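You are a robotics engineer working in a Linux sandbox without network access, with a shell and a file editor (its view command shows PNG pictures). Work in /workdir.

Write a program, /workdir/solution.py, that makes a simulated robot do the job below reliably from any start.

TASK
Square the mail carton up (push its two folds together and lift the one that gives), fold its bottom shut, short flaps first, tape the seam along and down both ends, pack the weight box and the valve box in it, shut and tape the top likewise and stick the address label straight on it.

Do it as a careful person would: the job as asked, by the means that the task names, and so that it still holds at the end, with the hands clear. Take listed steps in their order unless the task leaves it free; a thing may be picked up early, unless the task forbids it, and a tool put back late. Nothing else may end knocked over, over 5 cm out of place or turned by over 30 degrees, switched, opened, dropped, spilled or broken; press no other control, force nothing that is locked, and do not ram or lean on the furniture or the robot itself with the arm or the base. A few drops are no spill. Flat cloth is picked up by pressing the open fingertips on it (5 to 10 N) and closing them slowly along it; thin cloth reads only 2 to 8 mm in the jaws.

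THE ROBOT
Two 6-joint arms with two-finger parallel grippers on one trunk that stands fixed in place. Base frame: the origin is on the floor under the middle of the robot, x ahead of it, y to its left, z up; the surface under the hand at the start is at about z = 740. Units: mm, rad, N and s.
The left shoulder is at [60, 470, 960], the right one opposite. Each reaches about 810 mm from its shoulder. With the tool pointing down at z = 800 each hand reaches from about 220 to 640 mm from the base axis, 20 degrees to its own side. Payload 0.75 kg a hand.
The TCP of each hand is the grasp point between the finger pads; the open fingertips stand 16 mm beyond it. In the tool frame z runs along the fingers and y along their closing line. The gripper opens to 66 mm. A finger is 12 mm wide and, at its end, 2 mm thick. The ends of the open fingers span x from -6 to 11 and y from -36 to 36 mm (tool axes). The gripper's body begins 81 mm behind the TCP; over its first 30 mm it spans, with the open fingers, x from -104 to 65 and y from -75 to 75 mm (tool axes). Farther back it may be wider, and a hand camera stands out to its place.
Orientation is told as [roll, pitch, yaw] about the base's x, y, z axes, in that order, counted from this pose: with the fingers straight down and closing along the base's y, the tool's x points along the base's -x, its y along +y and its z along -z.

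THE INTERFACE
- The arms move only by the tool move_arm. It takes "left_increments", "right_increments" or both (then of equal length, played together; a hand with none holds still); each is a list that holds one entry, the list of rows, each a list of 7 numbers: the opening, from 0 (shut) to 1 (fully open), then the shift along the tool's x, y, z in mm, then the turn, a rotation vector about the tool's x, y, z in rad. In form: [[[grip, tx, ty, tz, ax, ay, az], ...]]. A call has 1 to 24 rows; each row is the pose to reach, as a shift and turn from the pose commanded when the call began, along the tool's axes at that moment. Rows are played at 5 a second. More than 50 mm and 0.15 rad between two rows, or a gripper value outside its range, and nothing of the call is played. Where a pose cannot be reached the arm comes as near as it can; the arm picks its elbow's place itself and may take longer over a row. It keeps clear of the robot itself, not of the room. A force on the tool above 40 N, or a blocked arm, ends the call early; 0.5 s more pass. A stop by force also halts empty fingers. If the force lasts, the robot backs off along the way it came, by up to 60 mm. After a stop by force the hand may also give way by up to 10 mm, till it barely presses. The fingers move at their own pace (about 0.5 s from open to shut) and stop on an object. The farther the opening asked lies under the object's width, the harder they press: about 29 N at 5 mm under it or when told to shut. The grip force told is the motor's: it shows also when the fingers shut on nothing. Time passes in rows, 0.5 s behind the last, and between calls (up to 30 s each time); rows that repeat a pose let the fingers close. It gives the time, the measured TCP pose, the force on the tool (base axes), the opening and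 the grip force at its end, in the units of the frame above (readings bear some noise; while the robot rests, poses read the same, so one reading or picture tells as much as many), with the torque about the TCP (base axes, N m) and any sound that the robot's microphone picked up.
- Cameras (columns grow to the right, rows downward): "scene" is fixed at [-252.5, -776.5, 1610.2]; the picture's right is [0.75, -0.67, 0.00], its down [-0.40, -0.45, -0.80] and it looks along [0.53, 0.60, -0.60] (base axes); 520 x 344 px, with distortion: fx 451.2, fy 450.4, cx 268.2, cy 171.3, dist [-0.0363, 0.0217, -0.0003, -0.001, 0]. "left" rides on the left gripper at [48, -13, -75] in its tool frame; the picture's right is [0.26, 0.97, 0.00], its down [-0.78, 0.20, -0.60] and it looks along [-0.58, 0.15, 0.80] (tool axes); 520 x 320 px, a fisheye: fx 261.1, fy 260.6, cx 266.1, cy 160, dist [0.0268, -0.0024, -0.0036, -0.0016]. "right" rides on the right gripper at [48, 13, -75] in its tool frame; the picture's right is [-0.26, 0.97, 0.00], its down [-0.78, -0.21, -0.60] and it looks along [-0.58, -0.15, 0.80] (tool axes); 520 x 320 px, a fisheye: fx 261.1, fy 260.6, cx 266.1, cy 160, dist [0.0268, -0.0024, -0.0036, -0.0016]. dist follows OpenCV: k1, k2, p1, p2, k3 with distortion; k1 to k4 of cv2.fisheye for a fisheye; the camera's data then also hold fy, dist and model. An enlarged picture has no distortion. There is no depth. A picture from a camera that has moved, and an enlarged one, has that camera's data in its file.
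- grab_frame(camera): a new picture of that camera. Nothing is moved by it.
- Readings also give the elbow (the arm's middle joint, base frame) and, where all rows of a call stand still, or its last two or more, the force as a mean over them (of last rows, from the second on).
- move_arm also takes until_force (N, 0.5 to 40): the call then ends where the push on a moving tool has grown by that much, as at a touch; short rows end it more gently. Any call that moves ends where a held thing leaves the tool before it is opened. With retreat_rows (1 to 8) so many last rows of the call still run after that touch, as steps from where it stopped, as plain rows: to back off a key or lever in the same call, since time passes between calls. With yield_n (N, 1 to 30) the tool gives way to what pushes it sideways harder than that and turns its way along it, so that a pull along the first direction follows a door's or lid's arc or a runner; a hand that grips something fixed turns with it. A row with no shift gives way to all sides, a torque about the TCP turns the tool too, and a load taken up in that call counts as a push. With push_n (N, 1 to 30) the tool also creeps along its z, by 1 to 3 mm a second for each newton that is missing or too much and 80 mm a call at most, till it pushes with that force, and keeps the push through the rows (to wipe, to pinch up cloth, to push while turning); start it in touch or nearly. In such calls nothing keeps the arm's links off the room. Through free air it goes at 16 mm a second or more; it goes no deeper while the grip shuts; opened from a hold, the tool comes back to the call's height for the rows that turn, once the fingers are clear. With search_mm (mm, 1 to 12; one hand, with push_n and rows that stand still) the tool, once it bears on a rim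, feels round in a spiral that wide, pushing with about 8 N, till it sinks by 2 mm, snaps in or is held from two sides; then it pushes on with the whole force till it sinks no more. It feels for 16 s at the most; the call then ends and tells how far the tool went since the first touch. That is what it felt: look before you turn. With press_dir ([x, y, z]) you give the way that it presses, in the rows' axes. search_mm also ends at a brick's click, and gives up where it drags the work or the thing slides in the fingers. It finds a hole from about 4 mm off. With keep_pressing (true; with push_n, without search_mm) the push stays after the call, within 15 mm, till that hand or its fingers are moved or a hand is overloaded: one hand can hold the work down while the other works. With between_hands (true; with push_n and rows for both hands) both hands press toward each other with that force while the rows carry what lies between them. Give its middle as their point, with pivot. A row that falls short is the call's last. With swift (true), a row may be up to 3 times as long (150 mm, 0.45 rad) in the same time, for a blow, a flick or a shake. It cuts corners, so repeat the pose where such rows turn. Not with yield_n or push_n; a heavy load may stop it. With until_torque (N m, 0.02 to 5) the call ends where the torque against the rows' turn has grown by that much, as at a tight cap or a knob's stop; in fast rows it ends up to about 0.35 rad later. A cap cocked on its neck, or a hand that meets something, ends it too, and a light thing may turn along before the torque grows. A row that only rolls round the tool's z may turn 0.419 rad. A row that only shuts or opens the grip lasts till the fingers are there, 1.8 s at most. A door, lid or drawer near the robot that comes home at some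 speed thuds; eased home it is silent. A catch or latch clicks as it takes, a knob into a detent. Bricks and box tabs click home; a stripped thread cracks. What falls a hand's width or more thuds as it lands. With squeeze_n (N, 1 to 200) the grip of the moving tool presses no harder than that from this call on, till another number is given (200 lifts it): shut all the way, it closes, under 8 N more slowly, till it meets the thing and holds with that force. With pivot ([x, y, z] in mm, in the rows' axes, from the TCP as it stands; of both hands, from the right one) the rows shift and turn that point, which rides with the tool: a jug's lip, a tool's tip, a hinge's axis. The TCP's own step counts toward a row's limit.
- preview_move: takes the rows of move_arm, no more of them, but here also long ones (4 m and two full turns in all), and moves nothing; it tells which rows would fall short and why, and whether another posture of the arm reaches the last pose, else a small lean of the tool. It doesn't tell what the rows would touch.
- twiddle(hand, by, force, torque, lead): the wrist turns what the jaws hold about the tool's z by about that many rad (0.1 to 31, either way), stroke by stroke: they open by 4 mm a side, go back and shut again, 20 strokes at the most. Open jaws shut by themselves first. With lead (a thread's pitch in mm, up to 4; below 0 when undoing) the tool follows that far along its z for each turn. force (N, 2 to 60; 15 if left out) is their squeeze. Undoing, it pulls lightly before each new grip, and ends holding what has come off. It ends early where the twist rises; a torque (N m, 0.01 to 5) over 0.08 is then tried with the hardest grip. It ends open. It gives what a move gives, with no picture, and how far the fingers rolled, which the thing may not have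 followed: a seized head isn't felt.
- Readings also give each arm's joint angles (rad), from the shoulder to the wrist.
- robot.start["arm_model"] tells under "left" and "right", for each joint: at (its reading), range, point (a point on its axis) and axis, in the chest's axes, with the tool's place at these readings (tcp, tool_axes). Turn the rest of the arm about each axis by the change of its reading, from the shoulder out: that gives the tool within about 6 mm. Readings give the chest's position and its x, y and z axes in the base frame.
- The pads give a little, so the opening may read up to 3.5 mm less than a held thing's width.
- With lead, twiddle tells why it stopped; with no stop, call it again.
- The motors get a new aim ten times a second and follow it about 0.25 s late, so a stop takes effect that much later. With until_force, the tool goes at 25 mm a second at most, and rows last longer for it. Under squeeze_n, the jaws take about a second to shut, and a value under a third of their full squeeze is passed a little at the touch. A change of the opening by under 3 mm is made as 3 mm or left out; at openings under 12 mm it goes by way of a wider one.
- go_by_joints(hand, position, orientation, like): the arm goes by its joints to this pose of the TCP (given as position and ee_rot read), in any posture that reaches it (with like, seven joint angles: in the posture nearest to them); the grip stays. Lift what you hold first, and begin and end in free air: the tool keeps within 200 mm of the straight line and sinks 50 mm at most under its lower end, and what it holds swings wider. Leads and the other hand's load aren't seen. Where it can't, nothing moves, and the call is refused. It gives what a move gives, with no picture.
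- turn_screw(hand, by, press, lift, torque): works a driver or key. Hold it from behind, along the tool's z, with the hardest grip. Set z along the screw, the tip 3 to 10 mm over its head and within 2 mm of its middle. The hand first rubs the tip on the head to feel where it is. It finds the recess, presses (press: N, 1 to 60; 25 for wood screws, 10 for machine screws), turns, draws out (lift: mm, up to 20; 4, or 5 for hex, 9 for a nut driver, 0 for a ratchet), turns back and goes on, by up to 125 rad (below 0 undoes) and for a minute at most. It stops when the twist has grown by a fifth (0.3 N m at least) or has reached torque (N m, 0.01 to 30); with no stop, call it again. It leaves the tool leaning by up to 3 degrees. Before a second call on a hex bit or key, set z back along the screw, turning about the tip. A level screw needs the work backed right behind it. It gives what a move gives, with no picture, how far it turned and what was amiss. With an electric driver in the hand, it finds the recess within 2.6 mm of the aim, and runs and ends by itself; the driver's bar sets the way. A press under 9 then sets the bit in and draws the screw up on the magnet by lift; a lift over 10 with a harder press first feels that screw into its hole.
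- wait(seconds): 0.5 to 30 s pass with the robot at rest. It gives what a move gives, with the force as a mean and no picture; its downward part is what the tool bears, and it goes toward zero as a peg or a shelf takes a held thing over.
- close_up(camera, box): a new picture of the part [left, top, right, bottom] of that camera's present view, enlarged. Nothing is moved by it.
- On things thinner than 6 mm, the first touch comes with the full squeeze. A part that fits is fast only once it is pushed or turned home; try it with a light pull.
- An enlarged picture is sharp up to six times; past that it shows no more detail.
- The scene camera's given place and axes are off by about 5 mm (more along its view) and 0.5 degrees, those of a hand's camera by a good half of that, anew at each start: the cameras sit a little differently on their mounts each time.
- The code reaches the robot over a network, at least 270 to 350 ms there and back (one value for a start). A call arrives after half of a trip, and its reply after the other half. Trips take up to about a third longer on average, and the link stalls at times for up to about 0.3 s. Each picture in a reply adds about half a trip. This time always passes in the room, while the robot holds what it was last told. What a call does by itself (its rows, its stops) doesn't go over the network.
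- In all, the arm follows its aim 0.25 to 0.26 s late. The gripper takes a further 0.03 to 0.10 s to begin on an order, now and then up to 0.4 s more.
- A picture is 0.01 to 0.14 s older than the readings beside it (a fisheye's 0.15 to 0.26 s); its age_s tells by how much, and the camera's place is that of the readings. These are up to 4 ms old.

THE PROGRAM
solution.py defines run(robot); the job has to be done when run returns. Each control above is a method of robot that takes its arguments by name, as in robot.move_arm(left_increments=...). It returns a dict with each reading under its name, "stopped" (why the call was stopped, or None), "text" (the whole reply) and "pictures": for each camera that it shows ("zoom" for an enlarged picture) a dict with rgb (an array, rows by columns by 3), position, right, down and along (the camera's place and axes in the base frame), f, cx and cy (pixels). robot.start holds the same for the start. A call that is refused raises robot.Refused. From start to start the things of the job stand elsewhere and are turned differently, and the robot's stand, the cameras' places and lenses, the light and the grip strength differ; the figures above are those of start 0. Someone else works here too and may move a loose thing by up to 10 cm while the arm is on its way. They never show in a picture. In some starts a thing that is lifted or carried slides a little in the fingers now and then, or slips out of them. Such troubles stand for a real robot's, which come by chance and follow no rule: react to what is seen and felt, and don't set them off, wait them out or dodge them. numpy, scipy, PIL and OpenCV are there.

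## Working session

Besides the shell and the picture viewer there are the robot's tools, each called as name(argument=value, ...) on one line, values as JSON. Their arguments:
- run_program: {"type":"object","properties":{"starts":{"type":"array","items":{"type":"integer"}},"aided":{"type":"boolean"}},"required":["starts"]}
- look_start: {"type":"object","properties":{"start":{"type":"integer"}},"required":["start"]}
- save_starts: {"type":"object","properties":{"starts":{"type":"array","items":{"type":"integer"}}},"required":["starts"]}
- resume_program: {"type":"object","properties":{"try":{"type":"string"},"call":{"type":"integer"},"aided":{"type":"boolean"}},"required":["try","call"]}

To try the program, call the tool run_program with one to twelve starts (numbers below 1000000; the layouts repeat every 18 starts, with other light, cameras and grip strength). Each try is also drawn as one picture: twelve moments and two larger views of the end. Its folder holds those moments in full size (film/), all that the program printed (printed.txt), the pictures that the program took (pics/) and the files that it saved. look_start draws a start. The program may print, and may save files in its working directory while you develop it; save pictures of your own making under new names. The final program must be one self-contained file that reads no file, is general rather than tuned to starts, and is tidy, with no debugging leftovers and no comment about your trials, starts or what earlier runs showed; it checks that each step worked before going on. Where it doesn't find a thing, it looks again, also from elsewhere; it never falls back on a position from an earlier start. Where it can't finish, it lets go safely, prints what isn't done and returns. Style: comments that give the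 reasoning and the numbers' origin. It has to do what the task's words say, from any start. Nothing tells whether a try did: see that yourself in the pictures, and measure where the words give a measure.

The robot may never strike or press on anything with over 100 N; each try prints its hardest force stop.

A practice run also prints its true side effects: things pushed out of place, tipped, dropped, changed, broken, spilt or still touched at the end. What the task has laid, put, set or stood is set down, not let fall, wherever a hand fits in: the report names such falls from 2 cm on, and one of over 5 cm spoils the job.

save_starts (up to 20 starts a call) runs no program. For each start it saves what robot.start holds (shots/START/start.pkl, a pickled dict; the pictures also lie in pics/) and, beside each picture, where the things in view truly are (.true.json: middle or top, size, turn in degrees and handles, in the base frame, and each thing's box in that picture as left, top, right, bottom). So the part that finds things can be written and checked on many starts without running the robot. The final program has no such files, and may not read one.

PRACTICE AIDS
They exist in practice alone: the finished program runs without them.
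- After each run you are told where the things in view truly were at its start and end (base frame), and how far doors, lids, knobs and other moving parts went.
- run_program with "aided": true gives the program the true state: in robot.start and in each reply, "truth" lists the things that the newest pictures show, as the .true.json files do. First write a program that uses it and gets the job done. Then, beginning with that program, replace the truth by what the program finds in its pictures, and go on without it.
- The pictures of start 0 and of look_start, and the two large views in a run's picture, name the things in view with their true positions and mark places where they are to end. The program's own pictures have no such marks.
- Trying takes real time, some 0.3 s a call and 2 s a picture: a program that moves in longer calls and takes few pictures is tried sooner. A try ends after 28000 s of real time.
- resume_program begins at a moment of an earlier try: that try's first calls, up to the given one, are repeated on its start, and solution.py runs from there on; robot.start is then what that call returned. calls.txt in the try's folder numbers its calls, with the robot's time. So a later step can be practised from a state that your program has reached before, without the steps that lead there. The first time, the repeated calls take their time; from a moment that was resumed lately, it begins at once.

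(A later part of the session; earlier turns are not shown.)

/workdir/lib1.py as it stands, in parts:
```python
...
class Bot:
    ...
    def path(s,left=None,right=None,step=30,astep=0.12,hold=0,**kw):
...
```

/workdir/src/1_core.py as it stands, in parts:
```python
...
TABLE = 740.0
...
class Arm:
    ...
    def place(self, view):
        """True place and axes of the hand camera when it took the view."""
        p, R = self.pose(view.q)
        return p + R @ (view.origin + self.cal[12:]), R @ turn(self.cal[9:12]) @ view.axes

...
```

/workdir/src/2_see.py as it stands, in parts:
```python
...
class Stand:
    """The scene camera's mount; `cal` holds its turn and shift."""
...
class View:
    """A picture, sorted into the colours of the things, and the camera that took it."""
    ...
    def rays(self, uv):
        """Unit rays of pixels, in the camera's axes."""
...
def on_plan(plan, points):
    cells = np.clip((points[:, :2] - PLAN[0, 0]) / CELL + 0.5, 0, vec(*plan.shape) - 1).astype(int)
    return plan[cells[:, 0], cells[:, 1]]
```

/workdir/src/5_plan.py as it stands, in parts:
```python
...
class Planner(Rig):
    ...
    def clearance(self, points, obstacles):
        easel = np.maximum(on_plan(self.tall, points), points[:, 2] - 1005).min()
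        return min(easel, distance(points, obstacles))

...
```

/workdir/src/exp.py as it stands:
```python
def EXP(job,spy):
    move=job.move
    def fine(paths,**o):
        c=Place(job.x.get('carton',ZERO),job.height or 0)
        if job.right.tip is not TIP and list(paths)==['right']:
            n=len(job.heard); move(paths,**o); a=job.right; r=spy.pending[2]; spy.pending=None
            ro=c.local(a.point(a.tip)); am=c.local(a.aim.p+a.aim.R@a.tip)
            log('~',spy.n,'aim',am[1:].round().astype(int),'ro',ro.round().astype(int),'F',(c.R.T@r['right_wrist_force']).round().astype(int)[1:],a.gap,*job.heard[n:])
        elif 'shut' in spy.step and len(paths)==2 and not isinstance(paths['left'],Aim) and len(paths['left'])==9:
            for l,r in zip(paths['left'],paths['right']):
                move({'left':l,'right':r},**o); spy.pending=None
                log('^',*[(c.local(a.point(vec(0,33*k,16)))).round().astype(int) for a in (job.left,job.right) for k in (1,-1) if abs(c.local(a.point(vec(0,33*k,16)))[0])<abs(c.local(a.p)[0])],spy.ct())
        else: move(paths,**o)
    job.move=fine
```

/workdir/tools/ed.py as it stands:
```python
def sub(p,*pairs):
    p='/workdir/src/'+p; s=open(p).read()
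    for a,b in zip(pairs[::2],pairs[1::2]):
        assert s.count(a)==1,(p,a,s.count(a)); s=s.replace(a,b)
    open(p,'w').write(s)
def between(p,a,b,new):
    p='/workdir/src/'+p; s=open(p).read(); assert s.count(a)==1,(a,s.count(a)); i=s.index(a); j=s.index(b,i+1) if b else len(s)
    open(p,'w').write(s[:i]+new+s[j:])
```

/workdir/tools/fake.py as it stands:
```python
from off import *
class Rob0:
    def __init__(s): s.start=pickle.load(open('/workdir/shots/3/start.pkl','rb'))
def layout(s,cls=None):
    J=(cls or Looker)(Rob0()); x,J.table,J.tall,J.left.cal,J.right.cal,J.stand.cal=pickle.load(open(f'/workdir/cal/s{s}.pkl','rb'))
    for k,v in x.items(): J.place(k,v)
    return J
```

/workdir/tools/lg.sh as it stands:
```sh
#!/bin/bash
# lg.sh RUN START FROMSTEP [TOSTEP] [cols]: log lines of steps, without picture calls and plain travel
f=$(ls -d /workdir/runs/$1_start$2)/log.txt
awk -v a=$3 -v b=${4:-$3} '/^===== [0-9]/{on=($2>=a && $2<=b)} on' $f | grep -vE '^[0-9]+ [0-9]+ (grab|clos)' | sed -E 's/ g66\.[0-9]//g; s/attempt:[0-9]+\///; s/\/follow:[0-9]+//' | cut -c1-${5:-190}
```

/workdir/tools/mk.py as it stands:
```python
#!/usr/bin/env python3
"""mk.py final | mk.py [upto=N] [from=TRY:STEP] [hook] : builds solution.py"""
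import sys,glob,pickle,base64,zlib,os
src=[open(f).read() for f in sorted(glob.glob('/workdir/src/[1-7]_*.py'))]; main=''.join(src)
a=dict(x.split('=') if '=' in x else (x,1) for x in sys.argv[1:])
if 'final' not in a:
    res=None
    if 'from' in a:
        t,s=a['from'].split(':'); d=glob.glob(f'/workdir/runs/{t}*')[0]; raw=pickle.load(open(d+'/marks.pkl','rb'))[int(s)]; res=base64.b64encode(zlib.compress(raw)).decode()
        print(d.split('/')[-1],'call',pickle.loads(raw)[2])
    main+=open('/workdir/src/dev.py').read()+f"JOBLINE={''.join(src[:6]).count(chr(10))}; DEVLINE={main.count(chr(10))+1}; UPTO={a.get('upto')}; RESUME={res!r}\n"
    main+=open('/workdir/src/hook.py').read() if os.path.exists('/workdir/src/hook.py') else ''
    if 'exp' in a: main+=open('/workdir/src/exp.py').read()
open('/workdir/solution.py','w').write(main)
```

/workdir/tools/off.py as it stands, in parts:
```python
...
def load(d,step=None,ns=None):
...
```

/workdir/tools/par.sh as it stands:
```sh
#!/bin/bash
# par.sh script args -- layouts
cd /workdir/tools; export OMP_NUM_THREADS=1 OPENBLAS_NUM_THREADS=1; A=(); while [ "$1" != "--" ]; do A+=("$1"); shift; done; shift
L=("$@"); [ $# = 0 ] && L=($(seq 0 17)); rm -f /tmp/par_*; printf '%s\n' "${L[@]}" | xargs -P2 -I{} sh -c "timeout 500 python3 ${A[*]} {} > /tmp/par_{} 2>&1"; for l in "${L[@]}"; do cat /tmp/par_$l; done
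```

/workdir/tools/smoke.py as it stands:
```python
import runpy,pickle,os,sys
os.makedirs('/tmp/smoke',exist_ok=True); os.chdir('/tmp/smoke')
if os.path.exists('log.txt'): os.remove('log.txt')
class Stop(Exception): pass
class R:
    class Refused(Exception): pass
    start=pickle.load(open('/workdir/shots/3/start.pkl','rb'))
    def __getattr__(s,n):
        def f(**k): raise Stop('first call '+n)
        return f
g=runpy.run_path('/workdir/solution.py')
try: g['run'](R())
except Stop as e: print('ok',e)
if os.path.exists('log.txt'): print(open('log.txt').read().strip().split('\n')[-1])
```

View /workdir/pics/m.png

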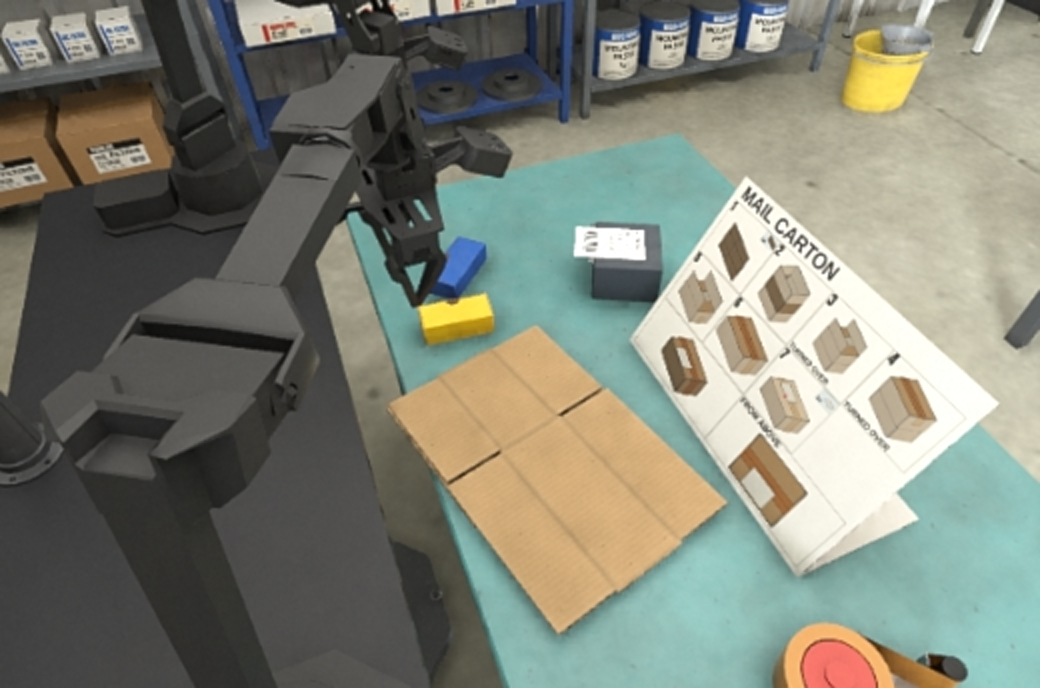

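```bash
cd /workdir/tools && cat > /tmp/l5.py <<'EOF'
import sys; sys.path.insert(0,'/workdir/tools')
from fake import *
st=pickle.load(open('/workdir/shots/5/start.pkl','rb')); v=View(st['pictures']['scene'],Stand()); o,A=v.place()
for uv,z in (((630,340),742),((800,575),742),((997,405),1005),((745,178),1005),((917,520),741)):
    r=A@v.rays(np.array([uv])/2.)[0]; print((o+r*(z-o[2])/r[2]).round())
EOF
python3 /tmp/l5.py
```

```text
[609. -32. 742.]
[ 623. -450.  742.]
[ 762. -448. 1005.]
[ 752.  -32. 1005.]
[ 806. -446.  741.]
```

```bash
cd /workdir/tools && python3 - <<'EOF'
from ed import *
sub('5_plan.py',"""        easel = np.maximum(on_plan(self.tall, points), points[:, 2] - 1005).min()
""","""        height = points[:, 2] - TABLE       # the easel is 265 mm tall and leans back by half its height
        easel = np.maximum(on_plan(self.tall, points - np.outer(height, (0.5, 0, 0))), height - 265).min()
""")
EOF
cd /workdir && tools/par.sh dry2.py 16 -- 5 3
```

```text
L 5 cpu 21 robot 1012 s  |4: B>400,-186,25 |6: B>410,-214,28 gun[ 0 -20] |7: U>400,-200,25 |9: w[285  0 57] g0,0.15,0,0 b0 u10 r12 |10: v[285  0 57] g0,0.15,0,0 b0 u10 r12 |12: gun[0 0] 
L 3 cpu 20 robot 1054 s  |1: w[365 260  0] g45,0.4,3.1,0 b0 u10 r12 |2: drag[350 -90  0] |4: B>400,-186,25 r:slack=5@handle |6: B>410,-207,28 gun[0 0] |7: U>400,-200,25 |9: w[285  0  0] g0,0.15,0,0 b0 u10 r12 |10: v[285  0  0] g0,0.15,0,0 b0 u10 r12 |12: gun[0 0] 
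```

```bash
cd /workdir && python3 tools/mk.py exp && python3 tools/smoke.py
```

```text
Stop: first call move_arm
```

run_program(starts=[3,5,10], aided=true)

```text
start 3: the program ran to its end; ended at 1614 s after 672 calls; force stops 0; side effects: none; picture: runs/073_start3/film.png
truly, at the start (base frame, mm): mail carton middle [390.0, -115.0, 742.0], turned -90.0 degrees; weight box middle [420.0, 183.0, 758.0], turned -107.0 degrees; mail carton inside top [345.0, -115.0, 828.0], turned -90.0 degrees; valve box middle [277.0, 147.0, 760.0], turned 64.0 degrees; address label middle [515.0, 130.0, 815.0], turned -90.0 degrees; mail carton left bottom flap middle [300.0, -80.0, 749.0], turned to 0.0 degrees (shut 90.0, open 0.0); label feeder middle [541.0, 130.0, 777.0], turned -90.0 degrees; mail carton front bottom flap middle [296.0, -115.0, 742.0], turned to 0.0 degrees (shut 90.0, open 0.0); mail carton left wall middle [390.0, -80.0, 749.0], turned to 2.0 degrees (shut 90.0, open 0.0); mail carton back bottom flap middle [296.0, -285.0, 752.0], turned to 0.0 degrees (shut 90.0, open 0.0); mail carton left top flap middle [480.0, -80.0, 749.0], turned to 0.0 degrees (shut 90.0, open 0.0); mail carton back wall middle [390.0, -285.0, 752.0], turned to 178.0 degrees (shut 90.0, open 0.0); mail carton front top flap middle [484.0, -115.0, 742.0], turned to 0.0 degrees (shut 90.0, open 0.0); mail carton back top flap middle [484.0, -285.0, 752.0], turned to 0.0 degrees (shut 90.0, open 0.0)
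truly, at the end (base frame, mm): mail carton middle [338.0, -257.0, 876.0], turned -60.0 degrees; weight box middle [370.0, 258.0, 758.0], turned -179.0 degrees; mail carton inside top [413.0, -213.0, 921.0], turned -60.0 degrees; valve box middle [368.0, 439.0, 760.0], turned 1.0 degrees; address label middle [515.0, 130.0, 815.0], turned -90.0 degrees; red tape gun middle [374.0, -556.0, 769.0], turned 9.0 degrees; mail carton right bottom flap middle [454.0, -282.0, 921.0], turned to 93.5 degrees (shut 90.0, open 0.0); mail carton right wall middle [476.0, -320.0, 876.0], turned to 88.9 degrees (shut 90.0, open 0.0); mail carton front bottom flap middle [375.0, -235.0, 927.0], turned to 90.3 degrees (shut 90.0, open 0.0); mail carton right top flap middle [475.0, -320.0, 787.0], turned to 0.0 degrees (shut 90.0, open 0.0); mail carton back bottom flap middle [452.0, -194.0, 927.0], turned to 90.4 degrees (shut 90.0, open 0.0); mail carton front top flap middle [339.0, -257.0, 783.0], turned to 1.6 degrees (shut 90.0, open 0.0); mail carton left bottom flap middle [373.0, -147.0, 922.0], turned to 91.9 degrees (shut 90.0, open 0.0)
truly, parts that move: mail carton left bottom flap turns from 90 (shut) to 0 (open) degrees: 0 at the start, 0 to 147.3 on the way, 91.9 at the end; mail carton front bottom flap turns from 90 (shut) to 0 (open) degrees: 0 at the start, 0 to 90.4 on the way, 90.3 at the end; mail carton left wall turns from 90 (shut) to 0 (open) degrees: 2 at the start, 2 to 134.9 on the way, 88.9 at the end; mail carton back bottom flap turns from 90 (shut) to 0 (open) degrees: 0 at the start, 0 to 90.4 on the way, 90.4 at the end; mail carton left top flap turns from 90 (shut) to 0 (open) degrees: 0 at the start, 0 to 0 on the way, -0 at the end; mail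 carton back wall turns from 90 (shut) to 0 (open) degrees: 178 at the start, 45.1 to 178 on the way, 91.1 at the end; mail carton front top flap turns from 90 (shut) to 0 (open) degrees: 0 at the start, 0 to 2.3 on the way, 1.6 at the end; mail carton back top flap turns from 90 (shut) to 0 (open) degrees: 0 at the start, -1 to 1.1 on the way, -0.3 at the end
Trouble: the tape did not take all along.
Trouble: the tape did not take all along.
Trouble: the tape did not take all along.
Trouble: the tape did not take all along.
Trouble: the tape did not take all along.

start 5: the program ran to its end; ended at 1570 s after 657 calls; force stops 0; side effects: none; picture: runs/073_start5/film.png
truly, at the start (base frame, mm): mail carton middle [380.0, -94.0, 742.0], turned -75.0 degrees; weight box middle [400.0, 222.0, 758.0], turned -134.0 degrees; mail carton inside top [337.0, -105.0, 828.0], turned -75.0 degrees; valve box middle [362.0, 101.0, 760.0], turned 174.0 degrees; address label middle [637.0, 123.0, 815.0], turned -117.0 degrees; mail carton left bottom flap middle [284.0, -83.0, 749.0], turned to 0.0 degrees (shut 90.0, open 0.0); mail carton front bottom flap middle [289.0, -118.0, 742.0], turned to 0.0 degrees (shut 90.0, open 0.0); mail carton left wall middle [371.0, -60.0, 749.0], turned to 2.0 degrees (shut 90.0, open 0.0); mail carton back bottom flap middle [333.0, -282.0, 752.0], turned to 0.0 degrees (shut 90.0, open 0.0); mail carton back wall middle [424.0, -258.0, 752.0], turned to 178.0 degrees (shut 90.0, open 0.0); mail carton left top flap middle [458.0, -36.0, 749.0], turned to 0.0 degrees (shut 90.0, open 0.0); mail carton front top flap middle [471.0, -69.0, 742.0], turned to 0.0 degrees (shut 90.0, open 0.0); mail carton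 back top flap middle [515.0, -233.0, 752.0], turned to 0.0 degrees (shut 90.0, open 0.0); label feeder middle [660.0, 111.0, 777.0], turned -117.0 degrees
truly, at the end (base frame, mm): mail carton middle [338.0, -257.0, 876.0], turned -60.0 degrees; weight box middle [367.0, 255.0, 758.0], turned -180.0 degrees; mail carton inside top [414.0, -214.0, 921.0], turned -60.0 degrees; valve box middle [365.0, 432.0, 760.0], turned -179.0 degrees; address label middle [637.0, 123.0, 815.0], turned -117.0 degrees; mail carton right wall middle [475.0, -320.0, 876.0], turned to 89.8 degrees (shut 90.0, open 0.0); mail carton right bottom flap middle [453.0, -282.0, 920.0], turned to 94.2 degrees (shut 90.0, open 0.0); mail carton front bottom flap middle [376.0, -236.0, 927.0], turned to 90.5 degrees (shut 90.0, open 0.0); red tape gun middle [536.0, -601.0, 769.0], turned 10.0 degrees; mail carton right top flap middle [474.0, -320.0, 787.0], turned to 0.0 degrees (shut 90.0, open 0.0); mail carton front top flap middle [339.0, -257.0, 783.0], turned to 1.2 degrees (shut 90.0, open 0.0); mail carton back bottom flap middle [452.0, -192.0, 927.0], turned to 90.5 degrees (shut 90.0, open 0.0); mail carton left bottom flap middle [375.0, -146.0, 920.0], turned to 93.8 degrees (shut 90.0, open 0.0)
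truly, parts that move: mail carton left bottom flap turns from 90 (shut) to 0 (open) degrees: 0 at the start, 0 to 147 on the way, 93.8 at the end; mail carton front bottom flap turns from 90 (shut) to 0 (open) degrees: 0 at the start, 0 to 90.5 on the way, 90.5 at the end; mail carton left wall turns from 90 (shut) to 0 (open) degrees: 2 at the start, 2 to 132.6 on the way, 89.8 at the end; mail carton back bottom flap turns from 90 (shut) to 0 (open) degrees: 0 at the start, -0.2 to 90.5 on the way, 90.5 at the end; mail carton back wall turns from 90 (shut) to 0 (open) degrees: 178 at the start, 47.4 to 178 on the way, 90.2 at the end; mail carton left top flap turns from 90 (shut) to 0 (open) degrees: 0 at the start, 0 to 0 on the way, -0 at the end; mail carton front top flap turns from 90 (shut) to 0 (open) degrees: 0 at the start, 0 to 1.4 on the way, 1.2 at the end; mail carton back top flap turns from 90 (shut) to 0 (open) degrees: 0 at the start, -0.5 to 0.9 on the way, -0.5 at the end
Trouble: the tape did not take all along.
Trouble: the tape did not take all along.
Trouble: the tape did not take all along.
Trouble: the tape did not take all along.
Trouble: the tape did not take all along.

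start 10: the program ran to its end; ended at 1728 s after 710 calls; force stops 0; side effects: none; picture: runs/073_start10/film.png
truly, at the start (base frame, mm): weight box middle [363.0, 66.0, 758.0], turned 84.0 degrees; mail carton inside top [392.0, -174.0, 828.0], turned -112.0 degrees; valve box middle [259.0, -11.0, 760.0], turned -98.0 degrees; address label middle [487.0, 87.0, 815.0], turned -77.0 degrees; label feeder middle [512.0, 92.0, 777.0], turned -77.0 degrees; mail carton left bottom flap middle [364.0, -124.0, 749.0], turned to 0.0 degrees (shut 90.0, open 0.0); mail carton back wall middle [369.0, -348.0, 752.0], turned to 178.0 degrees (shut 90.0, open 0.0); mail carton back bottom flap middle [282.0, -312.0, 752.0], turned to 0.0 degrees (shut 90.0, open 0.0); mail carton right wall middle [355.0, -380.0, 745.0], turned to 2.0 degrees (shut 90.0, open 0.0); mail carton back top flap middle [455.0, -383.0, 752.0], turned to 0.0 degrees (shut 90.0, open 0.0); mail carton left wall middle [447.0, -158.0, 749.0], turned to 2.0 degrees (shut 90.0, open 0.0); mail carton front bottom flap middle [347.0, -155.0, 742.0], turned to 0.0 degrees (shut 90.0, open 0.0); mail carton right bottom flap middle [272.0, -346.0, 745.0], turned to -0.0 degrees (shut 90.0, open 0.0); mail carton front top flap middle [520.0, -226.0, 742.0], turned to 0.0 degrees (shut 90.0, open 0.0); mail carton right top flap middle [438.0, -414.0, 745.0], turned to -0.0 degrees (shut 90.0, open 0.0); mail carton left top flap middle [530.0, -192.0, 749.0], turned to 0.0 degrees (shut 90.0, open 0.0)
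truly, at the end (base frame, mm): mail carton middle [325.0, -256.0, 876.0], turned -61.0 degrees; mail carton inside top [401.0, -215.0, 921.0], turned -61.0 degrees; valve box middle [292.0, 350.0, 760.0], turned -179.0 degrees; red tape gun middle [430.0, -603.0, 769.0], turned 22.0 degrees; mail carton right wall middle [459.0, -321.0, 876.0], turned to 90.6 degrees (shut 90.0, open 0.0); mail carton right bottom flap middle [438.0, -283.0, 921.0], turned to 93.4 degrees (shut 90.0, open 0.0); mail carton front bottom flap middle [363.0, -236.0, 927.0], turned to 90.4 degrees (shut 90.0, open 0.0); mail carton right top flap middle [459.0, -321.0, 787.0], turned to 0.0 degrees (shut 90.0, open 0.0); mail carton back bottom flap middle [438.0, -192.0, 927.0], turned to 90.5 degrees (shut 90.0, open 0.0); mail carton front top flap middle [326.0, -256.0, 783.0], turned to 1.6 degrees (shut 90.0, open 0.0); mail carton left bottom flap middle [363.0, -144.0, 920.0], turned to 94.0 degrees (shut 90.0, open 0.0); mail carton back wall middle [476.0, -171.0, 876.0], turned to 89.4 degrees (shut 90.0, open 0.0)
truly, parts that move: mail carton left bottom flap turns from 90 (shut) to 0 (open) degrees: 0 at the start, 0 to 147 on the way, 94 at the end; mail carton back wall turns from 90 (shut) to 0 (open) degrees: 178 at the start, 45 to 178 on the way, 89.4 at the end; mail carton back bottom flap turns from 90 (shut) to 0 (open) degrees: 0 at the start, 0 to 90.5 on the way, 90.5 at the end; mail carton right wall turns from 90 (shut) to 0 (open) degrees: 2 at the start, 2 to 135 on the way, 90.6 at the end; mail carton back top flap turns from 90 (shut) to 0 (open) degrees: 0 at the start, -0.6 to 1.9 on the way, -0.6 at the end; mail carton left wall turns from 90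 (shut) to 0 (open) degrees: 2 at the start, 2 to 135 on the way, 90.6 at the end; mail carton front bottom flap turns from 90 (shut) to 0 (open) degrees: 0 at the start, 0 to 90.5 on the way, 90.4 at the end; mail carton right bottom flap turns from 90 (shut) to 0 (open) degrees: -0 at the start, -0.1 to 153.1 on the way, 93.4 at the end
Trouble: the carton did not slide along.
Trouble: an arm fell short.
Trouble: the tape did not take all along.
Trouble: the tape did not take all along.
Trouble: the tape did not take all along.
Trouble: the tape did not take all along.
Trouble: the tape did not take all along.
```

```bash
cd /workdir; tools/lg.sh 073 3 6 6 170 | awk '/TROUBLE/{n++} n<1' | grep -vE 'travel|outlook|approach' | head -90
```

```text
===== 6 shut and tape the bottom cpu 25
150 414 seal:403/bring:190 l[269 -28 1027] e[-2 -1 1] F[-4 11 -4] g65.8
151 419 seal:403/bring:190 r[257 -258 1082] e[0 -2 1] F[5 5 4]
@ look carton [399 -188 25 -1 94 0 1] err [-3.5 -0.1 -0.5] n747 w0.00 s0.3 | K[402 -188 876] y26 t90 bb0 bt0 fb0 ft0 lb90 lt-0 lw89 rb94 rt0
155 435 bring:196/handle:172 l[307 2 1034] e[0 -1 0] F[-4 5 2] g58.8
156 437 bring:196/handle:172 l[329 -40 896] e[1 -1 0] F[-3 5 5] g58.8 | K[402 -188 876] y26 t90 bb0 bt0 fb0 ft0 lb90 lt-0 lw89 rb94
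157 443 bring:196/handle:172 r[364 -502 1015] e[-7 -6 3] F[-8 2 -3] g59.1
158 448 bring:196/handle:172 r[468 -336 897] e[-1 2 1] F[-11 0 3] g59.1 | K[402 -188 876] y26 t90 bb0 bt0 fb0 ft0 lb90 lt-0 lw89 rb94 rt0
159 450 handle:173 l[334 -51 846] e[1 -2 0] F[-2 6 5] g58.8 r[464 -325 848] e[0 2 2] F[-9 -1 5] g59.1
160 451 bring:196/handle:174 l[334 -50 843] e[0 -1 -3] F[4 -5 -7] g58.8 r[465 -327 846] e[1 0 0] F[3 0 3] g59.1
161 452 bring:196/handle:174 l[333 -50 845] e[-1 -1 -1] F[3 -7 -8] g58.8
162 453 bring:196/handle:174 l[334 -49 847] e[0 0 1] F[4 -5 -8] g58.8
@ look carton [399 -189 25 0 92 0 1] err [-3.5 -1.4 -0.3] n491 w0.00 s0.6 | K[402 -188 876] y26 t90 bb0 bt0 fb0 ft0 lb90 lt-0 lw89 rb94 rt0
166 456 handle:177 l[334 -51 849] e[1 -1 3] F[-2 4 -2] g58.8 r[464 -328 846] e[0 0 0] F[-10 1 5] g59.1
167 458 handle:177 l[338 -64 850] e[-1 -1 4] F[-9 17 -2] g58.8 r[459 -317 845] e[1 -2 -1] F[18 -14 -4] g59.1 | K[402 -191 876] y27 t90 bb0 bt0 fb0 ft0 lb90 lt-0 lw89 rb94
168 459 handle:181 l[338 -64 850] e[-1 -1 4] F[-8 17 -2] g58.8 r[459 -317 845] e[1 -2 -1] F[16 -15 -3] g59.1
169 461 handle:181 l[344 -92 850] e[-1 -1 4] F[-12 20 6] g58.8 r[475 -340 845] e[0 -3 -1] F[-3 -10 4] g59.1 | K[413 -216 876] y29 t90 bb0 bt0 fb0 ft0 lb90 lt-0 lw89 rb94 
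170 462 handle:181 l[344 -93 850] e[-1 -2 4] F[-10 21 7] g58.8 r[476 -340 845] e[0 -3 -1] F[-4 -10 4] g59.1 | K[413 -217 876] y29 t90 bb0 bt0 fb0 ft0 lb90 lt-0 lw89 rb94 
171 465 handle:186 l[329 -65 906] e[-1 -1 0] F[4 -7 -7] g58.8 r[489 -364 906] e[0 0 0] F[-1 0 -4] g59.1 | K[413 -216 876] y29 t90 bb0 bt0 fb0 ft0 lb90 lt-0 lw89 rb94 rt0
172 471 seal:403/bring:197 l[267 -15 1070] e[-3 1 1] F[-4 10 -5] g65.8 | K[413 -216 876] y29 t90 bb0 bt0 fb0 ft0 lb90 lw89 rb94 rt0
173 473 seal:403/bring:197 l[278 -49 1030] e[-3 1 3] F[-6 12 -4] g65.8
174 479 seal:403/bring:197 r[339 -463 1057] e[-2 0 -3] F[-1 -1 -5] | K[413 -216 876] y29 t90 bb0 fb0 ft0 lb90 lt-0 lw89 rb94 rt0
175 482 seal:403/bring:197 r[265 -275 1077] e[2 -4 -5] F[-2 -2 -5] | K[413 -216 876] y29 t90 bb0 bt0 fb0 ft0 lb90 lt-0 lw89 rb94 rt0
@ look carton [410 -217 28 -1 94 0 0] err [-3.4 -0.2 -0.6] n778 w0.00 s0.3 | K[413 -216 876] y29 t90 bb0 bt0 fb0 ft0 lb90 lt-0 lw89 rb94 rt0
179 489 seal:405/fold:292 l[507 -85 1058] e[-2 0 4] F[-11 13 -4] g65.8 | K[413 -217 876] y29 t90 bb0 bt0 fb0 ft0 lb90 lt-0 lw89 rb94
180 493 seal:405/fold:292 r[249 -234 1055] e[1 -3 -1] F[1 0 4]
181 494 fold:293 l[506 -88 1011] e[-2 -2 2] F[8 -7 3] g65.8 r[249 -234 1011] e[1 -3 -1] F[1 0 4]
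182 496 seal:405/fold:294 l[509 -85 1009] e[0 1 0] F[1 -2 2] g65.8 r[249 -233 1010] e[1 -1 -2] F[-6 -4 -1]
183 497 seal:405/fold:294 r[249 -232 1012] e[1 0 0] F[3 0 -2]
^ [ 84  57 131] [-93  75 126] K[ 411 -217  876] y31 t90 bb8 bt0 fb9 ft0 lb90 lt-0 lw88 rb94 rt0
^ [ 75  57 130] [-79  75 126] K[ 414 -216  876] y33 t90 bb15 bt1 fb16 ft0 lb90 lt-0 lw88 rb94 rt0
^ [ 61  58 125] [-64  74 122] K[ 417 -214  877] y35 t90 bb25 bt1 fb25 ft0 lb90 lt-0 lw88 rb94 rt0
^ [ 48  57 117] [-52  76 116] K[ 418 -213  877] y35 t90 bb36 bt1 fb34 ft-0 lb90 lt-0 lw88 rb94 rt0
^ [ 39  57 110] [-42  77 107] K[ 417 -214  877] y34 t90 bb45 bt1 fb46 ft-0 lb90 lt-0 lw89 rb94 rt0
^ [31 57 96] [-36  77  97] K[ 416 -214  876] y34 t90 bb57 bt1 fb56 ft-0 lb90 lt-0 lw89 rb94 rt0
^ [31 56 83] [-31  78  84] K[ 416 -215  876] y34 t90 bb67 bt1 fb68 ft0 lb90 lt-0 lw89 rb94 rt0
^ [27 57 71] [-28  79  72] K[ 416 -215  876] y34 t90 bb78 bt1 fb79 ft0 lb90 lt-0 lw89 rb94 rt0
^ [27 56 59] [-27  79  59] K[ 416 -216  876] y34 t90 bb90 bt0 fb90 ft1 lb90 lt-0 lw89 rb94 rt0
193 513 seal:406 r[371 -265 946] e[-1 2 0] F[-8 0 7] | K[416 -216 876] y34 t90 bb90 bt0 fb90 ft1 lb90 lt-0 lw89 rb94 rt0
194 517 seal:406 l[376 -155 944] e[-2 2 -1] F[4 -8 26] g65.8 | K[415 -216 876] y34 t90 bb90 bt-0 fb90 ft1 lb92 lt-0 lw89 rb94 rt0
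195 521 seal:406 r[410 -341 1035] e[-2 1 -1] F[-9 0 -2]
196 525 seal:408 r[263 -273 1040] e[0 0 0] F[6 5 3]
@ look carton [412 -216 33 -2 90 87 93] err [-3.1 -0.7 0.1] n376 w0.00 s0.4 | K[415 -216 876] y34 t90 bb90 bt-0 fb90 ft1 lb92 lt-0 lw89 rb94 rt0
200 532 seal:409/take_gun:318 r[211 -483 948] e[2 0 -1] F[6 1 3]
@ look tape gun [360 -556 9] unseen n232 w0.00 s0.4 |
203 539 seal:409/take_gun:320 r[296 -544 910] e[2 0 -1] F[-6 3 0] g59.1 | K[415 -216 876] y34 t90 bb90 bt-0 fb90 ft1 lb92 lt-0 lw89 rb94
204 542 seal:409/take_gun:320 r[322 -578 879] e[1 2 -2] F[-6 3 0] g59.1
205 544 take_gun:321 r[322 -578 806] e[1 2 0] F[2 -1 4] g59.1
206 545 seal:409/take_gun:322 r[322 -578 805] e[1 2 -1] F[-6 3 1] g59.1
207 546 seal:409/take_gun:322 r[322 -580 807] e[1 -1 1] F[2 0 -4] g59.1
@ look tape gun [360 -557 9] err [-4.3 -1. -0.6] n249 w0.00 s0.2 |
210 548 take_gun:327 r[322 -582 807] e[1 -1 1] F[-2 2 -1] g59.1
211 550 take_gun:327 r[321 -583 771] e[0 -2 0] F[2 -1 3] g59.1
212 554 seal:409/take_gun:329 r[321 -583 770] e[0 -1 -1] F[4 -1 5] g22.0
213 560 take_gun:331 r[320 -580 917] e[-1 1 -4] F[6 -5 -5] g22.0
214 562 seal:409/take_gun:332 r[320 -580 917] e[-1 1 -4] F[6 -5 -5] g21.7
215 568 seal:410/tape:381 r[476 -527 1122] e[-2 -3 -7] F[-7 3 -9] g21.7
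216 572 seal:410/tape:381 r[569 -439 1080] e[-1 -1 -5] F[2 0 1] g21.7
217 573 seal:410/tape:382 r[571 -438 1082] e[0 0 -3] F[-1 0 -7] g21.7
218 574 seal:410/tape:382 r[571 -438 1082] e[1 0 -3] F[2 0 -8] g21.7
219 575 seal:410/tape:382 r[569 -438 1084] e[-1 0 -2] F[0 0 -10] g21.7
220 576 seal:410/tape:382 r[570 -438 1086] e[0 0 1] F[4 0 -7] g21.7
@ held [ 49.6 -54.4 -18.1  -0.4] n 95 w0.01 sig [0.6 0.5 0.2 0.5] est c [ 35.6 -18.1  41.1] h [-21.4  -0.5 -25.9] true c [ 30.  -21.3  40.3] h [-25.9  -2.6 -35.4]
~ 224 aim [-157    6] ro [   0 -162    8] F [11 -7] 21.7
225 581 seal:410/tape:388 r[575 -463 1027] e[1 -2 3] F[-8 2 -4] g21.7
226 582 seal:410/tape:388 r[575 -461 1023] e[0 0 -1] F[1 0 -2] g21.7
~ 227 aim [-133    6] ro [   0 -134    4] F [-11  -3] 21.7
~ 228 aim [-119   14] ro [   1 -121   13] F [-16  -2] 22.8 rip
~ 229 aim [-119   53] ro [  -2 -119   48] F [ -6 -10] 22.8 rip
~ 230 aim [-136   45] ro [  -1 -135   45] F [ 9 -8] 21.7
~ 231 aim [-133   75] ro [  -2 -130   75] F [-1 -8] 21.7
~ 232 aim [-109   75] ro [   0 -108   75] F [-9 -1] 21.7
~ 233 aim [-109   67] ro [   0 -107   67] F [-6 -2] 21.7
~ 234 aim [-120   59] ro [  -1 -117   58] F [0 7] 22.0 rip
~ 235 aim [-100   61] ro [ -2 -98  57] F [-7  4] 22.0 rip
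~ 236 aim [-80  62] ro [ -3 -77  58] F [-6  5] 22.0 rip
~ 237 aim [-60  63] ro [ -3 -57  59] F [-4  7] 22.0 rip
~ 238 aim [-40  63] ro [ -4 -39  61] F [-3  7] 22.0 rip
239 611 seal:410/tape:395 l[376 -160 979] e[0 0 10] F[-1 3 -4] g65.8
240 613 seal:410/tape:395 l[428 -99 969] e[-1 0 4] F[-6 5 1] g22.8
241 615 seal:410/tape:395 l[433 -105 943] e[0 1 3] F[-11 10 0] g0.0
242 617 seal:410/tape:395 l[433 -105 941] e[0 1 1] F[5 -7 23] g0.0
~ 243 aim [-12  63] ro [ -5 -11  62] F [-3  1] 21.7 rip
~ 244 aim [16 62] ro [-2 14 62] F [-2  5] 21.7 rip
~ 245 aim [44 60] ro [-3 37 61] F [-5  1] 21.7 rip
~ 246 aim [72 59] ro [-3 64 60] F [-6  2] 21.7 rip
~ 247 aim [99 57] ro [-4 92 57] F [-8  1] 22.0 rip rip
~ 248 aim [124  55] ro [ -4 118  55] F [-7  1] 22.0 rip
~ 249 aim [112  68] ro [ -4 113  65] F [ 5 -5] 21.7
~ 250 aim [121  71] ro [ -5 124  66] F [-10  -8] 21.7
```

```bash
cd /workdir && for s in 3 5 10; do echo "## $s"; grep -E '^~|@ held|@ taped|@ look carton' runs/073_start$s/log.txt | awk '/@ held/{h++} h==1' | sed -E 's/ +/ /g; s/\[ /[/g' | cut -c1-150 | awk -v s=$s 's!=3 || $2>248' | head -40; done; grep -E '@ taped' runs/073_start*/log.txt | wc -l
```

```text
## 3
@ held [49.6 -54.4 -18.1 -0.4] n 95 w0.01 sig [0.6 0.5 0.2 0.5] est c [35.6 -18.1 41.1] h [-21.4 -0.5 -25.9] true c [30. -21.3 40.3] h [-25.9 -2.6 -35
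~ 249 aim [112 68] ro [-4 113 65] F [5 -5] 21.7
~ 250 aim [121 71] ro [-5 124 66] F [-10 -8] 21.7
~ 251 aim [133 66] ro [-5 135 61] F [-11 -8] 21.7
~ 252 aim [137 54] ro [-5 139 50] F [-13 -8] 21.7
~ 253 aim [137 43] ro [-4 140 38] F [2 0] 21.7
~ 254 aim [133 43] ro [-4 136 36] F [13 -1] 21.7
~ 255 aim [124 52] ro [-5 122 45] F [16 -2] 22.8 rip
~ 256 aim [124 12] ro [-4 120 6] F [6 -1] 22.8 rip
~ 258 aim [149 111] ro [-4 151 108] F [1 -10] 21.7 snap
@ taped False
~ 262 aim [-336 -254] ro [-171 -337 -252] F [1 16] 21.7
@ look carton [412 -216 33 -1 90 63 91] err [-3.1 -0.5 0. ] n535 w0.00 s0.3 | K[415 -216 876] y34 t90 bb90 bt-0 fb90 ft1 lb92 lt-0 lw89 rb94 rt0
@ look carton [412 -217 33 -1 90 81 82] err [-2.4 -1.1 0.1] n368 w0.00 s0.5 | K[415 -216 876] y34 t90 bb90 bt-0 fb90 ft1 lb92 lt-0 lw89 rb94 rt0
@ look carton [412 -215 30 -1 90 87 91] err [-3. -0.3 0. ] n540 w0.00 s0.3 | K[416 -214 876] y30 t90 bb90 bt0 fb90 ft1 lb92 lt-0 lw89 rb94 rt0
@ look carton [412 -215 30 -2 91 88 89] err [-3. -0.9 0.3] n367 w0.00 s0.4 | K[416 -214 876] y30 t90 bb90 bt0 fb90 ft1 lb92 lt-0 lw89 rb94 rt0
## 5
@ held [51.8 -52.5 -17. -4.1] n 196 w0.00 sig [0.4 0.5 0.1 0.5] est c [35.7 -17. 38.7] h [-18.7 0.6 -30.4] true c [34.3 -20.5 38.8] h [-23.5 -3.1 -35.
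~ 210 aim [-157 6] ro [0 -161 9] F [9 -6] 21.8
~ 212 aim [-133 6] ro [0 -134 4] F [-11 -3] 21.8
~ 213 aim [-119 14] ro [1 -121 12] F [-17 -3] 22.4 rip
~ 214 aim [-119 53] ro [-1 -119 49] F [-7 -9] 22.6 rip
~ 215 aim [-136 45] ro [0 -137 46] F [9 -7] 21.9
~ 216 aim [-133 75] ro [1 -133 76] F [-1 -9] 21.9
~ 217 aim [-109 75] ro [1 -109 74] F [-9 -2] 21.8
~ 218 aim [-109 67] ro [2 -109 69] F [-9 1] 21.8
~ 219 aim [-120 59] ro [1 -118 60] F [6 0] 21.9 rip
~ 220 aim [-100 61] ro [0 -100 59] F [-8 5] 21.9 rip
~ 221 aim [-80 62] ro [-1 -80 60] F [-6 7] 21.9 rip
~ 222 aim [-60 63] ro [-1 -58 61] F [-5 5] 21.9 rip
~ 223 aim [-40 63] ro [-1 -37 62] F [-4 6] 21.9 rip
~ 228 aim [-12 63] ro [-2 -10 63] F [-2 6] 21.9 rip
~ 229 aim [16 62] ro [0 17 63] F [-2 3] 21.8 rip
~ 230 aim [44 60] ro [0 42 62] F [-4 1] 21.8 rip
~ 231 aim [72 59] ro [0 70 61] F [-6 0] 21.8 rip rip
~ 232 aim [99 57] ro [-1 96 59] F [-7 0] 21.8 rip
~ 233 aim [124 55] ro [0 123 57] F [-10 0] 21.9 rip
~ 234 aim [112 68] ro [-1 117 68] F [6 -4] 21.8
~ 235 aim [121 71] ro [-3 127 68] F [-10 -8] 21.8
~ 236 aim [133 66] ro [-2 138 63] F [-10 -8] 21.8
~ 237 aim [137 54] ro [-3 143 53] F [-5 -4] 21.8
~ 238 aim [137 43] ro [-2 144 40] F [1 -1] 21.8
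~ 239 aim [133 43] ro [-2 139 37] F [13 -2] 21.8
~ 240 aim [124 52] ro [-5 126 46] F [16 -3] 22.4 rip
~ 241 aim [124 12] ro [-3 125 8] F [5 0] 22.6 rip
~ 243 aim [149 111] ro [-2 154 112] F [1 -8] 22.1 snap
@ taped False
~ 247 aim [-459 -254] ro [-70 -461 -253] F [1 3] 21.8
@ look carton [417 -216 34 0 91 91 88] err [-0.5 0. -0.1] n500 w0.01 s0.3 | K[417 -216 876] y35 t90 bb90 bt0 fb90 ft1 lb93 lt-0 lw90 rb94 rt0
@ look carton [416 -217 35 1 91 92 84] err [-0.8 -0.7 0.3] n257 w0.00 s0.6 | K[417 -216 876] y35 t90 bb90 bt0 fb90 ft1 lb93 lt-0 lw90 rb94 rt0
@ look carton [415 -214 30 0 92 127 92] err [-0.2 0.2 0.2] n518 w0.00 s0.3 | K[416 -214 876] y30 t90 bb90 bt0 fb90 ft1 lb93 lt-0 lw90 rb93 rt0
@ look carton [415 -214 30 0 91 93 95] err [-0.6 -0.1 0.1] n337 w0.00 s0.4 | K[416 -214 876] y30 t90 bb90 bt0 fb90 ft1 lb93 lt-0 lw90 rb93 rt0
## 10
@ held [49.9 -52.3 -16.8 -6.9] n 255 w0.00 sig [0.4 0.5 0.1 0.4] est c [39. -16.8 35.6] h [-17.7 0.8 -31.8] true c [41.4 -19. 32.1] h [-19. -1.9 -39.8
~ 259 aim [-157 6] ro [1 -161 8] F [9 -6] 21.9
~ 262 aim [-133 6] ro [-2 -134 3] F [-12 -3] 21.9
~ 263 aim [-119 14] ro [-2 -120 10] F [-17 -3] 22.8 rip
~ 264 aim [-119 53] ro [-3 -119 46] F [-7 -10] 23.0 rip
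~ 265 aim [-136 45] ro [-3 -135 43] F [9 -8] 22.0
~ 266 aim [-133 75] ro [-3 -132 72] F [0 -10] 22.0
~ 267 aim [-109 75] ro [-3 -108 72] F [-9 0] 22.0
~ 268 aim [-109 67] ro [0 -106 67] F [-9 2] 21.7
~ 269 aim [-120 59] ro [-2 -114 60] F [2 6] 22.0 rip
~ 270 aim [-100 61] ro [-3 -97 58] F [-8 6] 22.2 rip
~ 271 aim [-80 62] ro [-3 -77 60] F [-6 6] 22.2 rip
~ 272 aim [-60 63] ro [-4 -57 61] F [-4 8] 22.2 rip
~ 273 aim [-40 63] ro [-4 -38 63] F [-3 10] 22.2 rip
~ 278 aim [-12 63] ro [0 -12 64] F [-2 3] 21.9 rip
~ 279 aim [16 62] ro [0 11 64] F [-4 3] 21.7 rip
~ 280 aim [44 60] ro [0 38 63] F [-7 3] 21.7 rip
~ 281 aim [72 59] ro [-1 66 61] F [-7 3] 21.9 rip
~ 282 aim [99 57] ro [-1 93 58] F [-10 1] 22.0 rip rip
~ 283 aim [124 55] ro [-2 121 54] F [-11 0] 22.4 rip
~ 284 aim [112 68] ro [-3 114 63] F [12 -1] 21.7
~ 285 aim [121 71] ro [-3 126 67] F [-12 -9] 21.7
~ 286 aim [133 66] ro [-4 137 60] F [-13 -8] 21.7
~ 287 aim [137 54] ro [-3 142 49] F [-13 -8] 21.7
~ 288 aim [137 43] ro [-3 141 36] F [4 0] 21.7
~ 289 aim [133 43] ro [-4 139 34] F [16 -2] 21.7
~ 290 aim [124 52] ro [-5 126 43] F [18 -2] 22.8 rip
~ 291 aim [124 12] ro [-3 125 7] F [7 0] 22.8 rip
~ 293 aim [149 111] ro [-3 154 107] F [0 -10] 22.2 snap
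@ taped False
~ 297 aim [-405 -248] ro [-121 -407 -247] F [0 9] 21.7
@ look carton [400 -214 33 1 90 90 86] err [1.9 0.4 -0.5] n580 w0.00 s0.2 | K[398 -214 876] y33 t90 bb90 bt0 fb90 ft1 lb94 lt-0 lw91 rb93 rt0
@ look carton [400 -214 33 1 90 93 86] err [1.5 0.3 0.1] n213 w0.00 s0.8 | K[398 -214 876] y33 t90 bb90 bt0 fb90 ft1 lb94 lt-0 lw91 rb93 rt0
@ look carton [404 -213 29 0 90 101 90] err [1.8 0.5 -0.1] n533 w0.00 s0.3 | K[402 -214 876] y29 t90 bb90 bt0 fb90 ft1 lb93 lt-0 lw90 rb93 rt0
@ look carton [404 -214 29 0 90 106 92] err [1.9 0.2 -0.1] n405 w0.00 s0.4 | K[402 -214 876] y29 t90 bb90 bt0 fb90 ft1 lb93 lt-0 lw90 rb93 rt0
15
```

```bash
cd /workdir && cat tools/unf.py; python3 - <<'EOF'
import pickle
for s in (3,5,10):
    p=pickle.load(open(f'/workdir/runs/073_start{s}/views.pkl','rb'))
    print(s,[(x['n'],x['cam'][0]) for x in p if 'tape' in x['step']][:32])
EOF
```

```text
"""unf.py RUN n1,n2.. : unfolded near wall / top / far wall of each view, pose from the truth"""
from off import *
def kpose(new):
    P=[];Q=[]
    for k,t in new.items():
        w=k.split()
        if k=='mail carton': P.append(vec(0,0,-86.75)); Q.append(t['centre'])
        elif w[:2]==['mail','carton'] and w[2]!='inside':
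            p={'left':vec(0,121.75,0),'right':vec(0,-121.75,0),'front':vec(0,0,-86.75),'back':vec(0,0,86.75)}[w[2]]
            if w[3]=='wall': P.append(p); Q.append(t['centre'])
            else: P.append(p+vec((47 if p[1] else 51)*(1 if w[3]=='top' else -1),0,0)); Q.append(t['pivot'])
    P,Q=np.array(P),np.array(Q); R=Rotation.align_vectors(Q-Q.mean(0),P-P.mean(0))[0].as_matrix()
    return Q.mean(0)-R@P.mean(0),R
def unfold(v,c,half=70):
    s,x=np.meshgrid(np.arange(-END-110,END+110),np.arange(-half,half)); s=s.ravel()
    P=np.column_stack([x.ravel(),np.clip(s,-END,END),FACE-np.maximum(abs(s)-END,0)]); N=np.where((abs(s)>END)[:,None],np.outer(np.sign(s),(0,1,0)),UP)@c.R.T
    P=c.p+P@c.R.T; uv,ok=v.pixels(P); ok&=(unit(v.place()[0]-P)*N).sum(1)>.1
    o=cv2.remap(v.rgb,*np.float32(uv.T).reshape(2,2*half,-1),cv2.INTER_LINEAR)*ok.reshape(2*half,-1,1).astype(np.uint8)
    for k in (110,int(110+2*END)): o[:8,k]=o[-8:,k]=255
    for k in range(0,110,20): o[:4,110-k]=o[:4,int(110+2*END)+k]=255
    return o
if __name__=='__main__':
    ims=[]
    for run,ns in zip(sys.argv[1::2],sys.argv[2::2]):
        V,M,T=load(run,ns=eval('['+ns+']')); new={}
        for v in V: new.update(v.truth)
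        p,R=kpose(new); y=R[:,1]; x=np.r_[p[:2],shortest(np.arctan2(-y[0],y[1])),0,[1.57]*3]; h=UPRIGHT if p[2]<830 else BOTTOM_UP
        f=fit(V,lambda x:[standing(x,h)],x,np.r_[ANYWHERE,.05,.01,.01,.01]); ims+=[unfold(v,Place(f.x,h)) for v in V]
    ims+=[ims[0]*0]*(-len(ims)%3); cv2.imwrite('/workdir/pics/m.png',np.vstack([np.hstack(ims[i:i+3]) for i in range(0,len(ims),3)])[...,::-1])
3 [(152, 'l'), (153, 'r'), (154, 's'), (163, 'l'), (164, 'r'), (165, 's'), (176, 'l'), (177, 'r'), (178, 's'), (197, 'r'), (198, 'l'), (199, 's'), (201, 'r'), (202, 's'), (208, 'r'), (209, 's'), (221, 'l'), (222, 'r'), (223, 's'), (271, 'l'), (272, 'r'), (273, 's'), (282, 'l'), (283, 'r'), (284, 's'), (295, 'l'), (296, 'r'), (297, 's'), (318, 'r'), (319, 'l'), (320, 's'), (322, 'r')]
5 [(141, 'l'), (142, 'r'), (143, 's'), (150, 'l'), (151, 'r'), (152, 's'), (163, 'l'), (164, 'r'), (165, 's'), (186, 'r'), (187, 'l'), (188, 's'), (190, 'r'), (191, 's'), (194, 'r'), (195, 's'), (207, 'l'), (208, 'r'), (209, 's'), (256, 'l'), (257, 'r'), (258, 's'), (266, 'l'), (267, 'r'), (268, 's'), (279, 'l'), (280, 'r'), (281, 's'), (301, 'r'), (302, 'l'), (303, 's'), (305, 'r')]
10 [(194, 'l'), (195, 'r'), (196, 's'), (203, 'l'), (204, 'r'), (205, 's'), (216, 'l'), (217, 'r'), (218, 's'), (237, 'r'), (238, 'l'), (239, 's'), (241, 'r'), (242, 's'), (245, 'r'), (246, 's'), (256, 'l'), (257, 'r'), (258, 's'), (306, 'l'), (307, 'r'), (308, 's'), (316, 'l'), (317, 'r'), (318, 's'), (329, 'l'), (330, 'r'), (331, 's'), (352, 'r'), (353, 'l'), (354, 's'), (356, 'r')]
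```

```bash
cd /workdir/tools && python3 unf.py 073_start3 271,272,273 073_start5 256,257,258 073_start10 306,307,308
```

```text
(no output)
```

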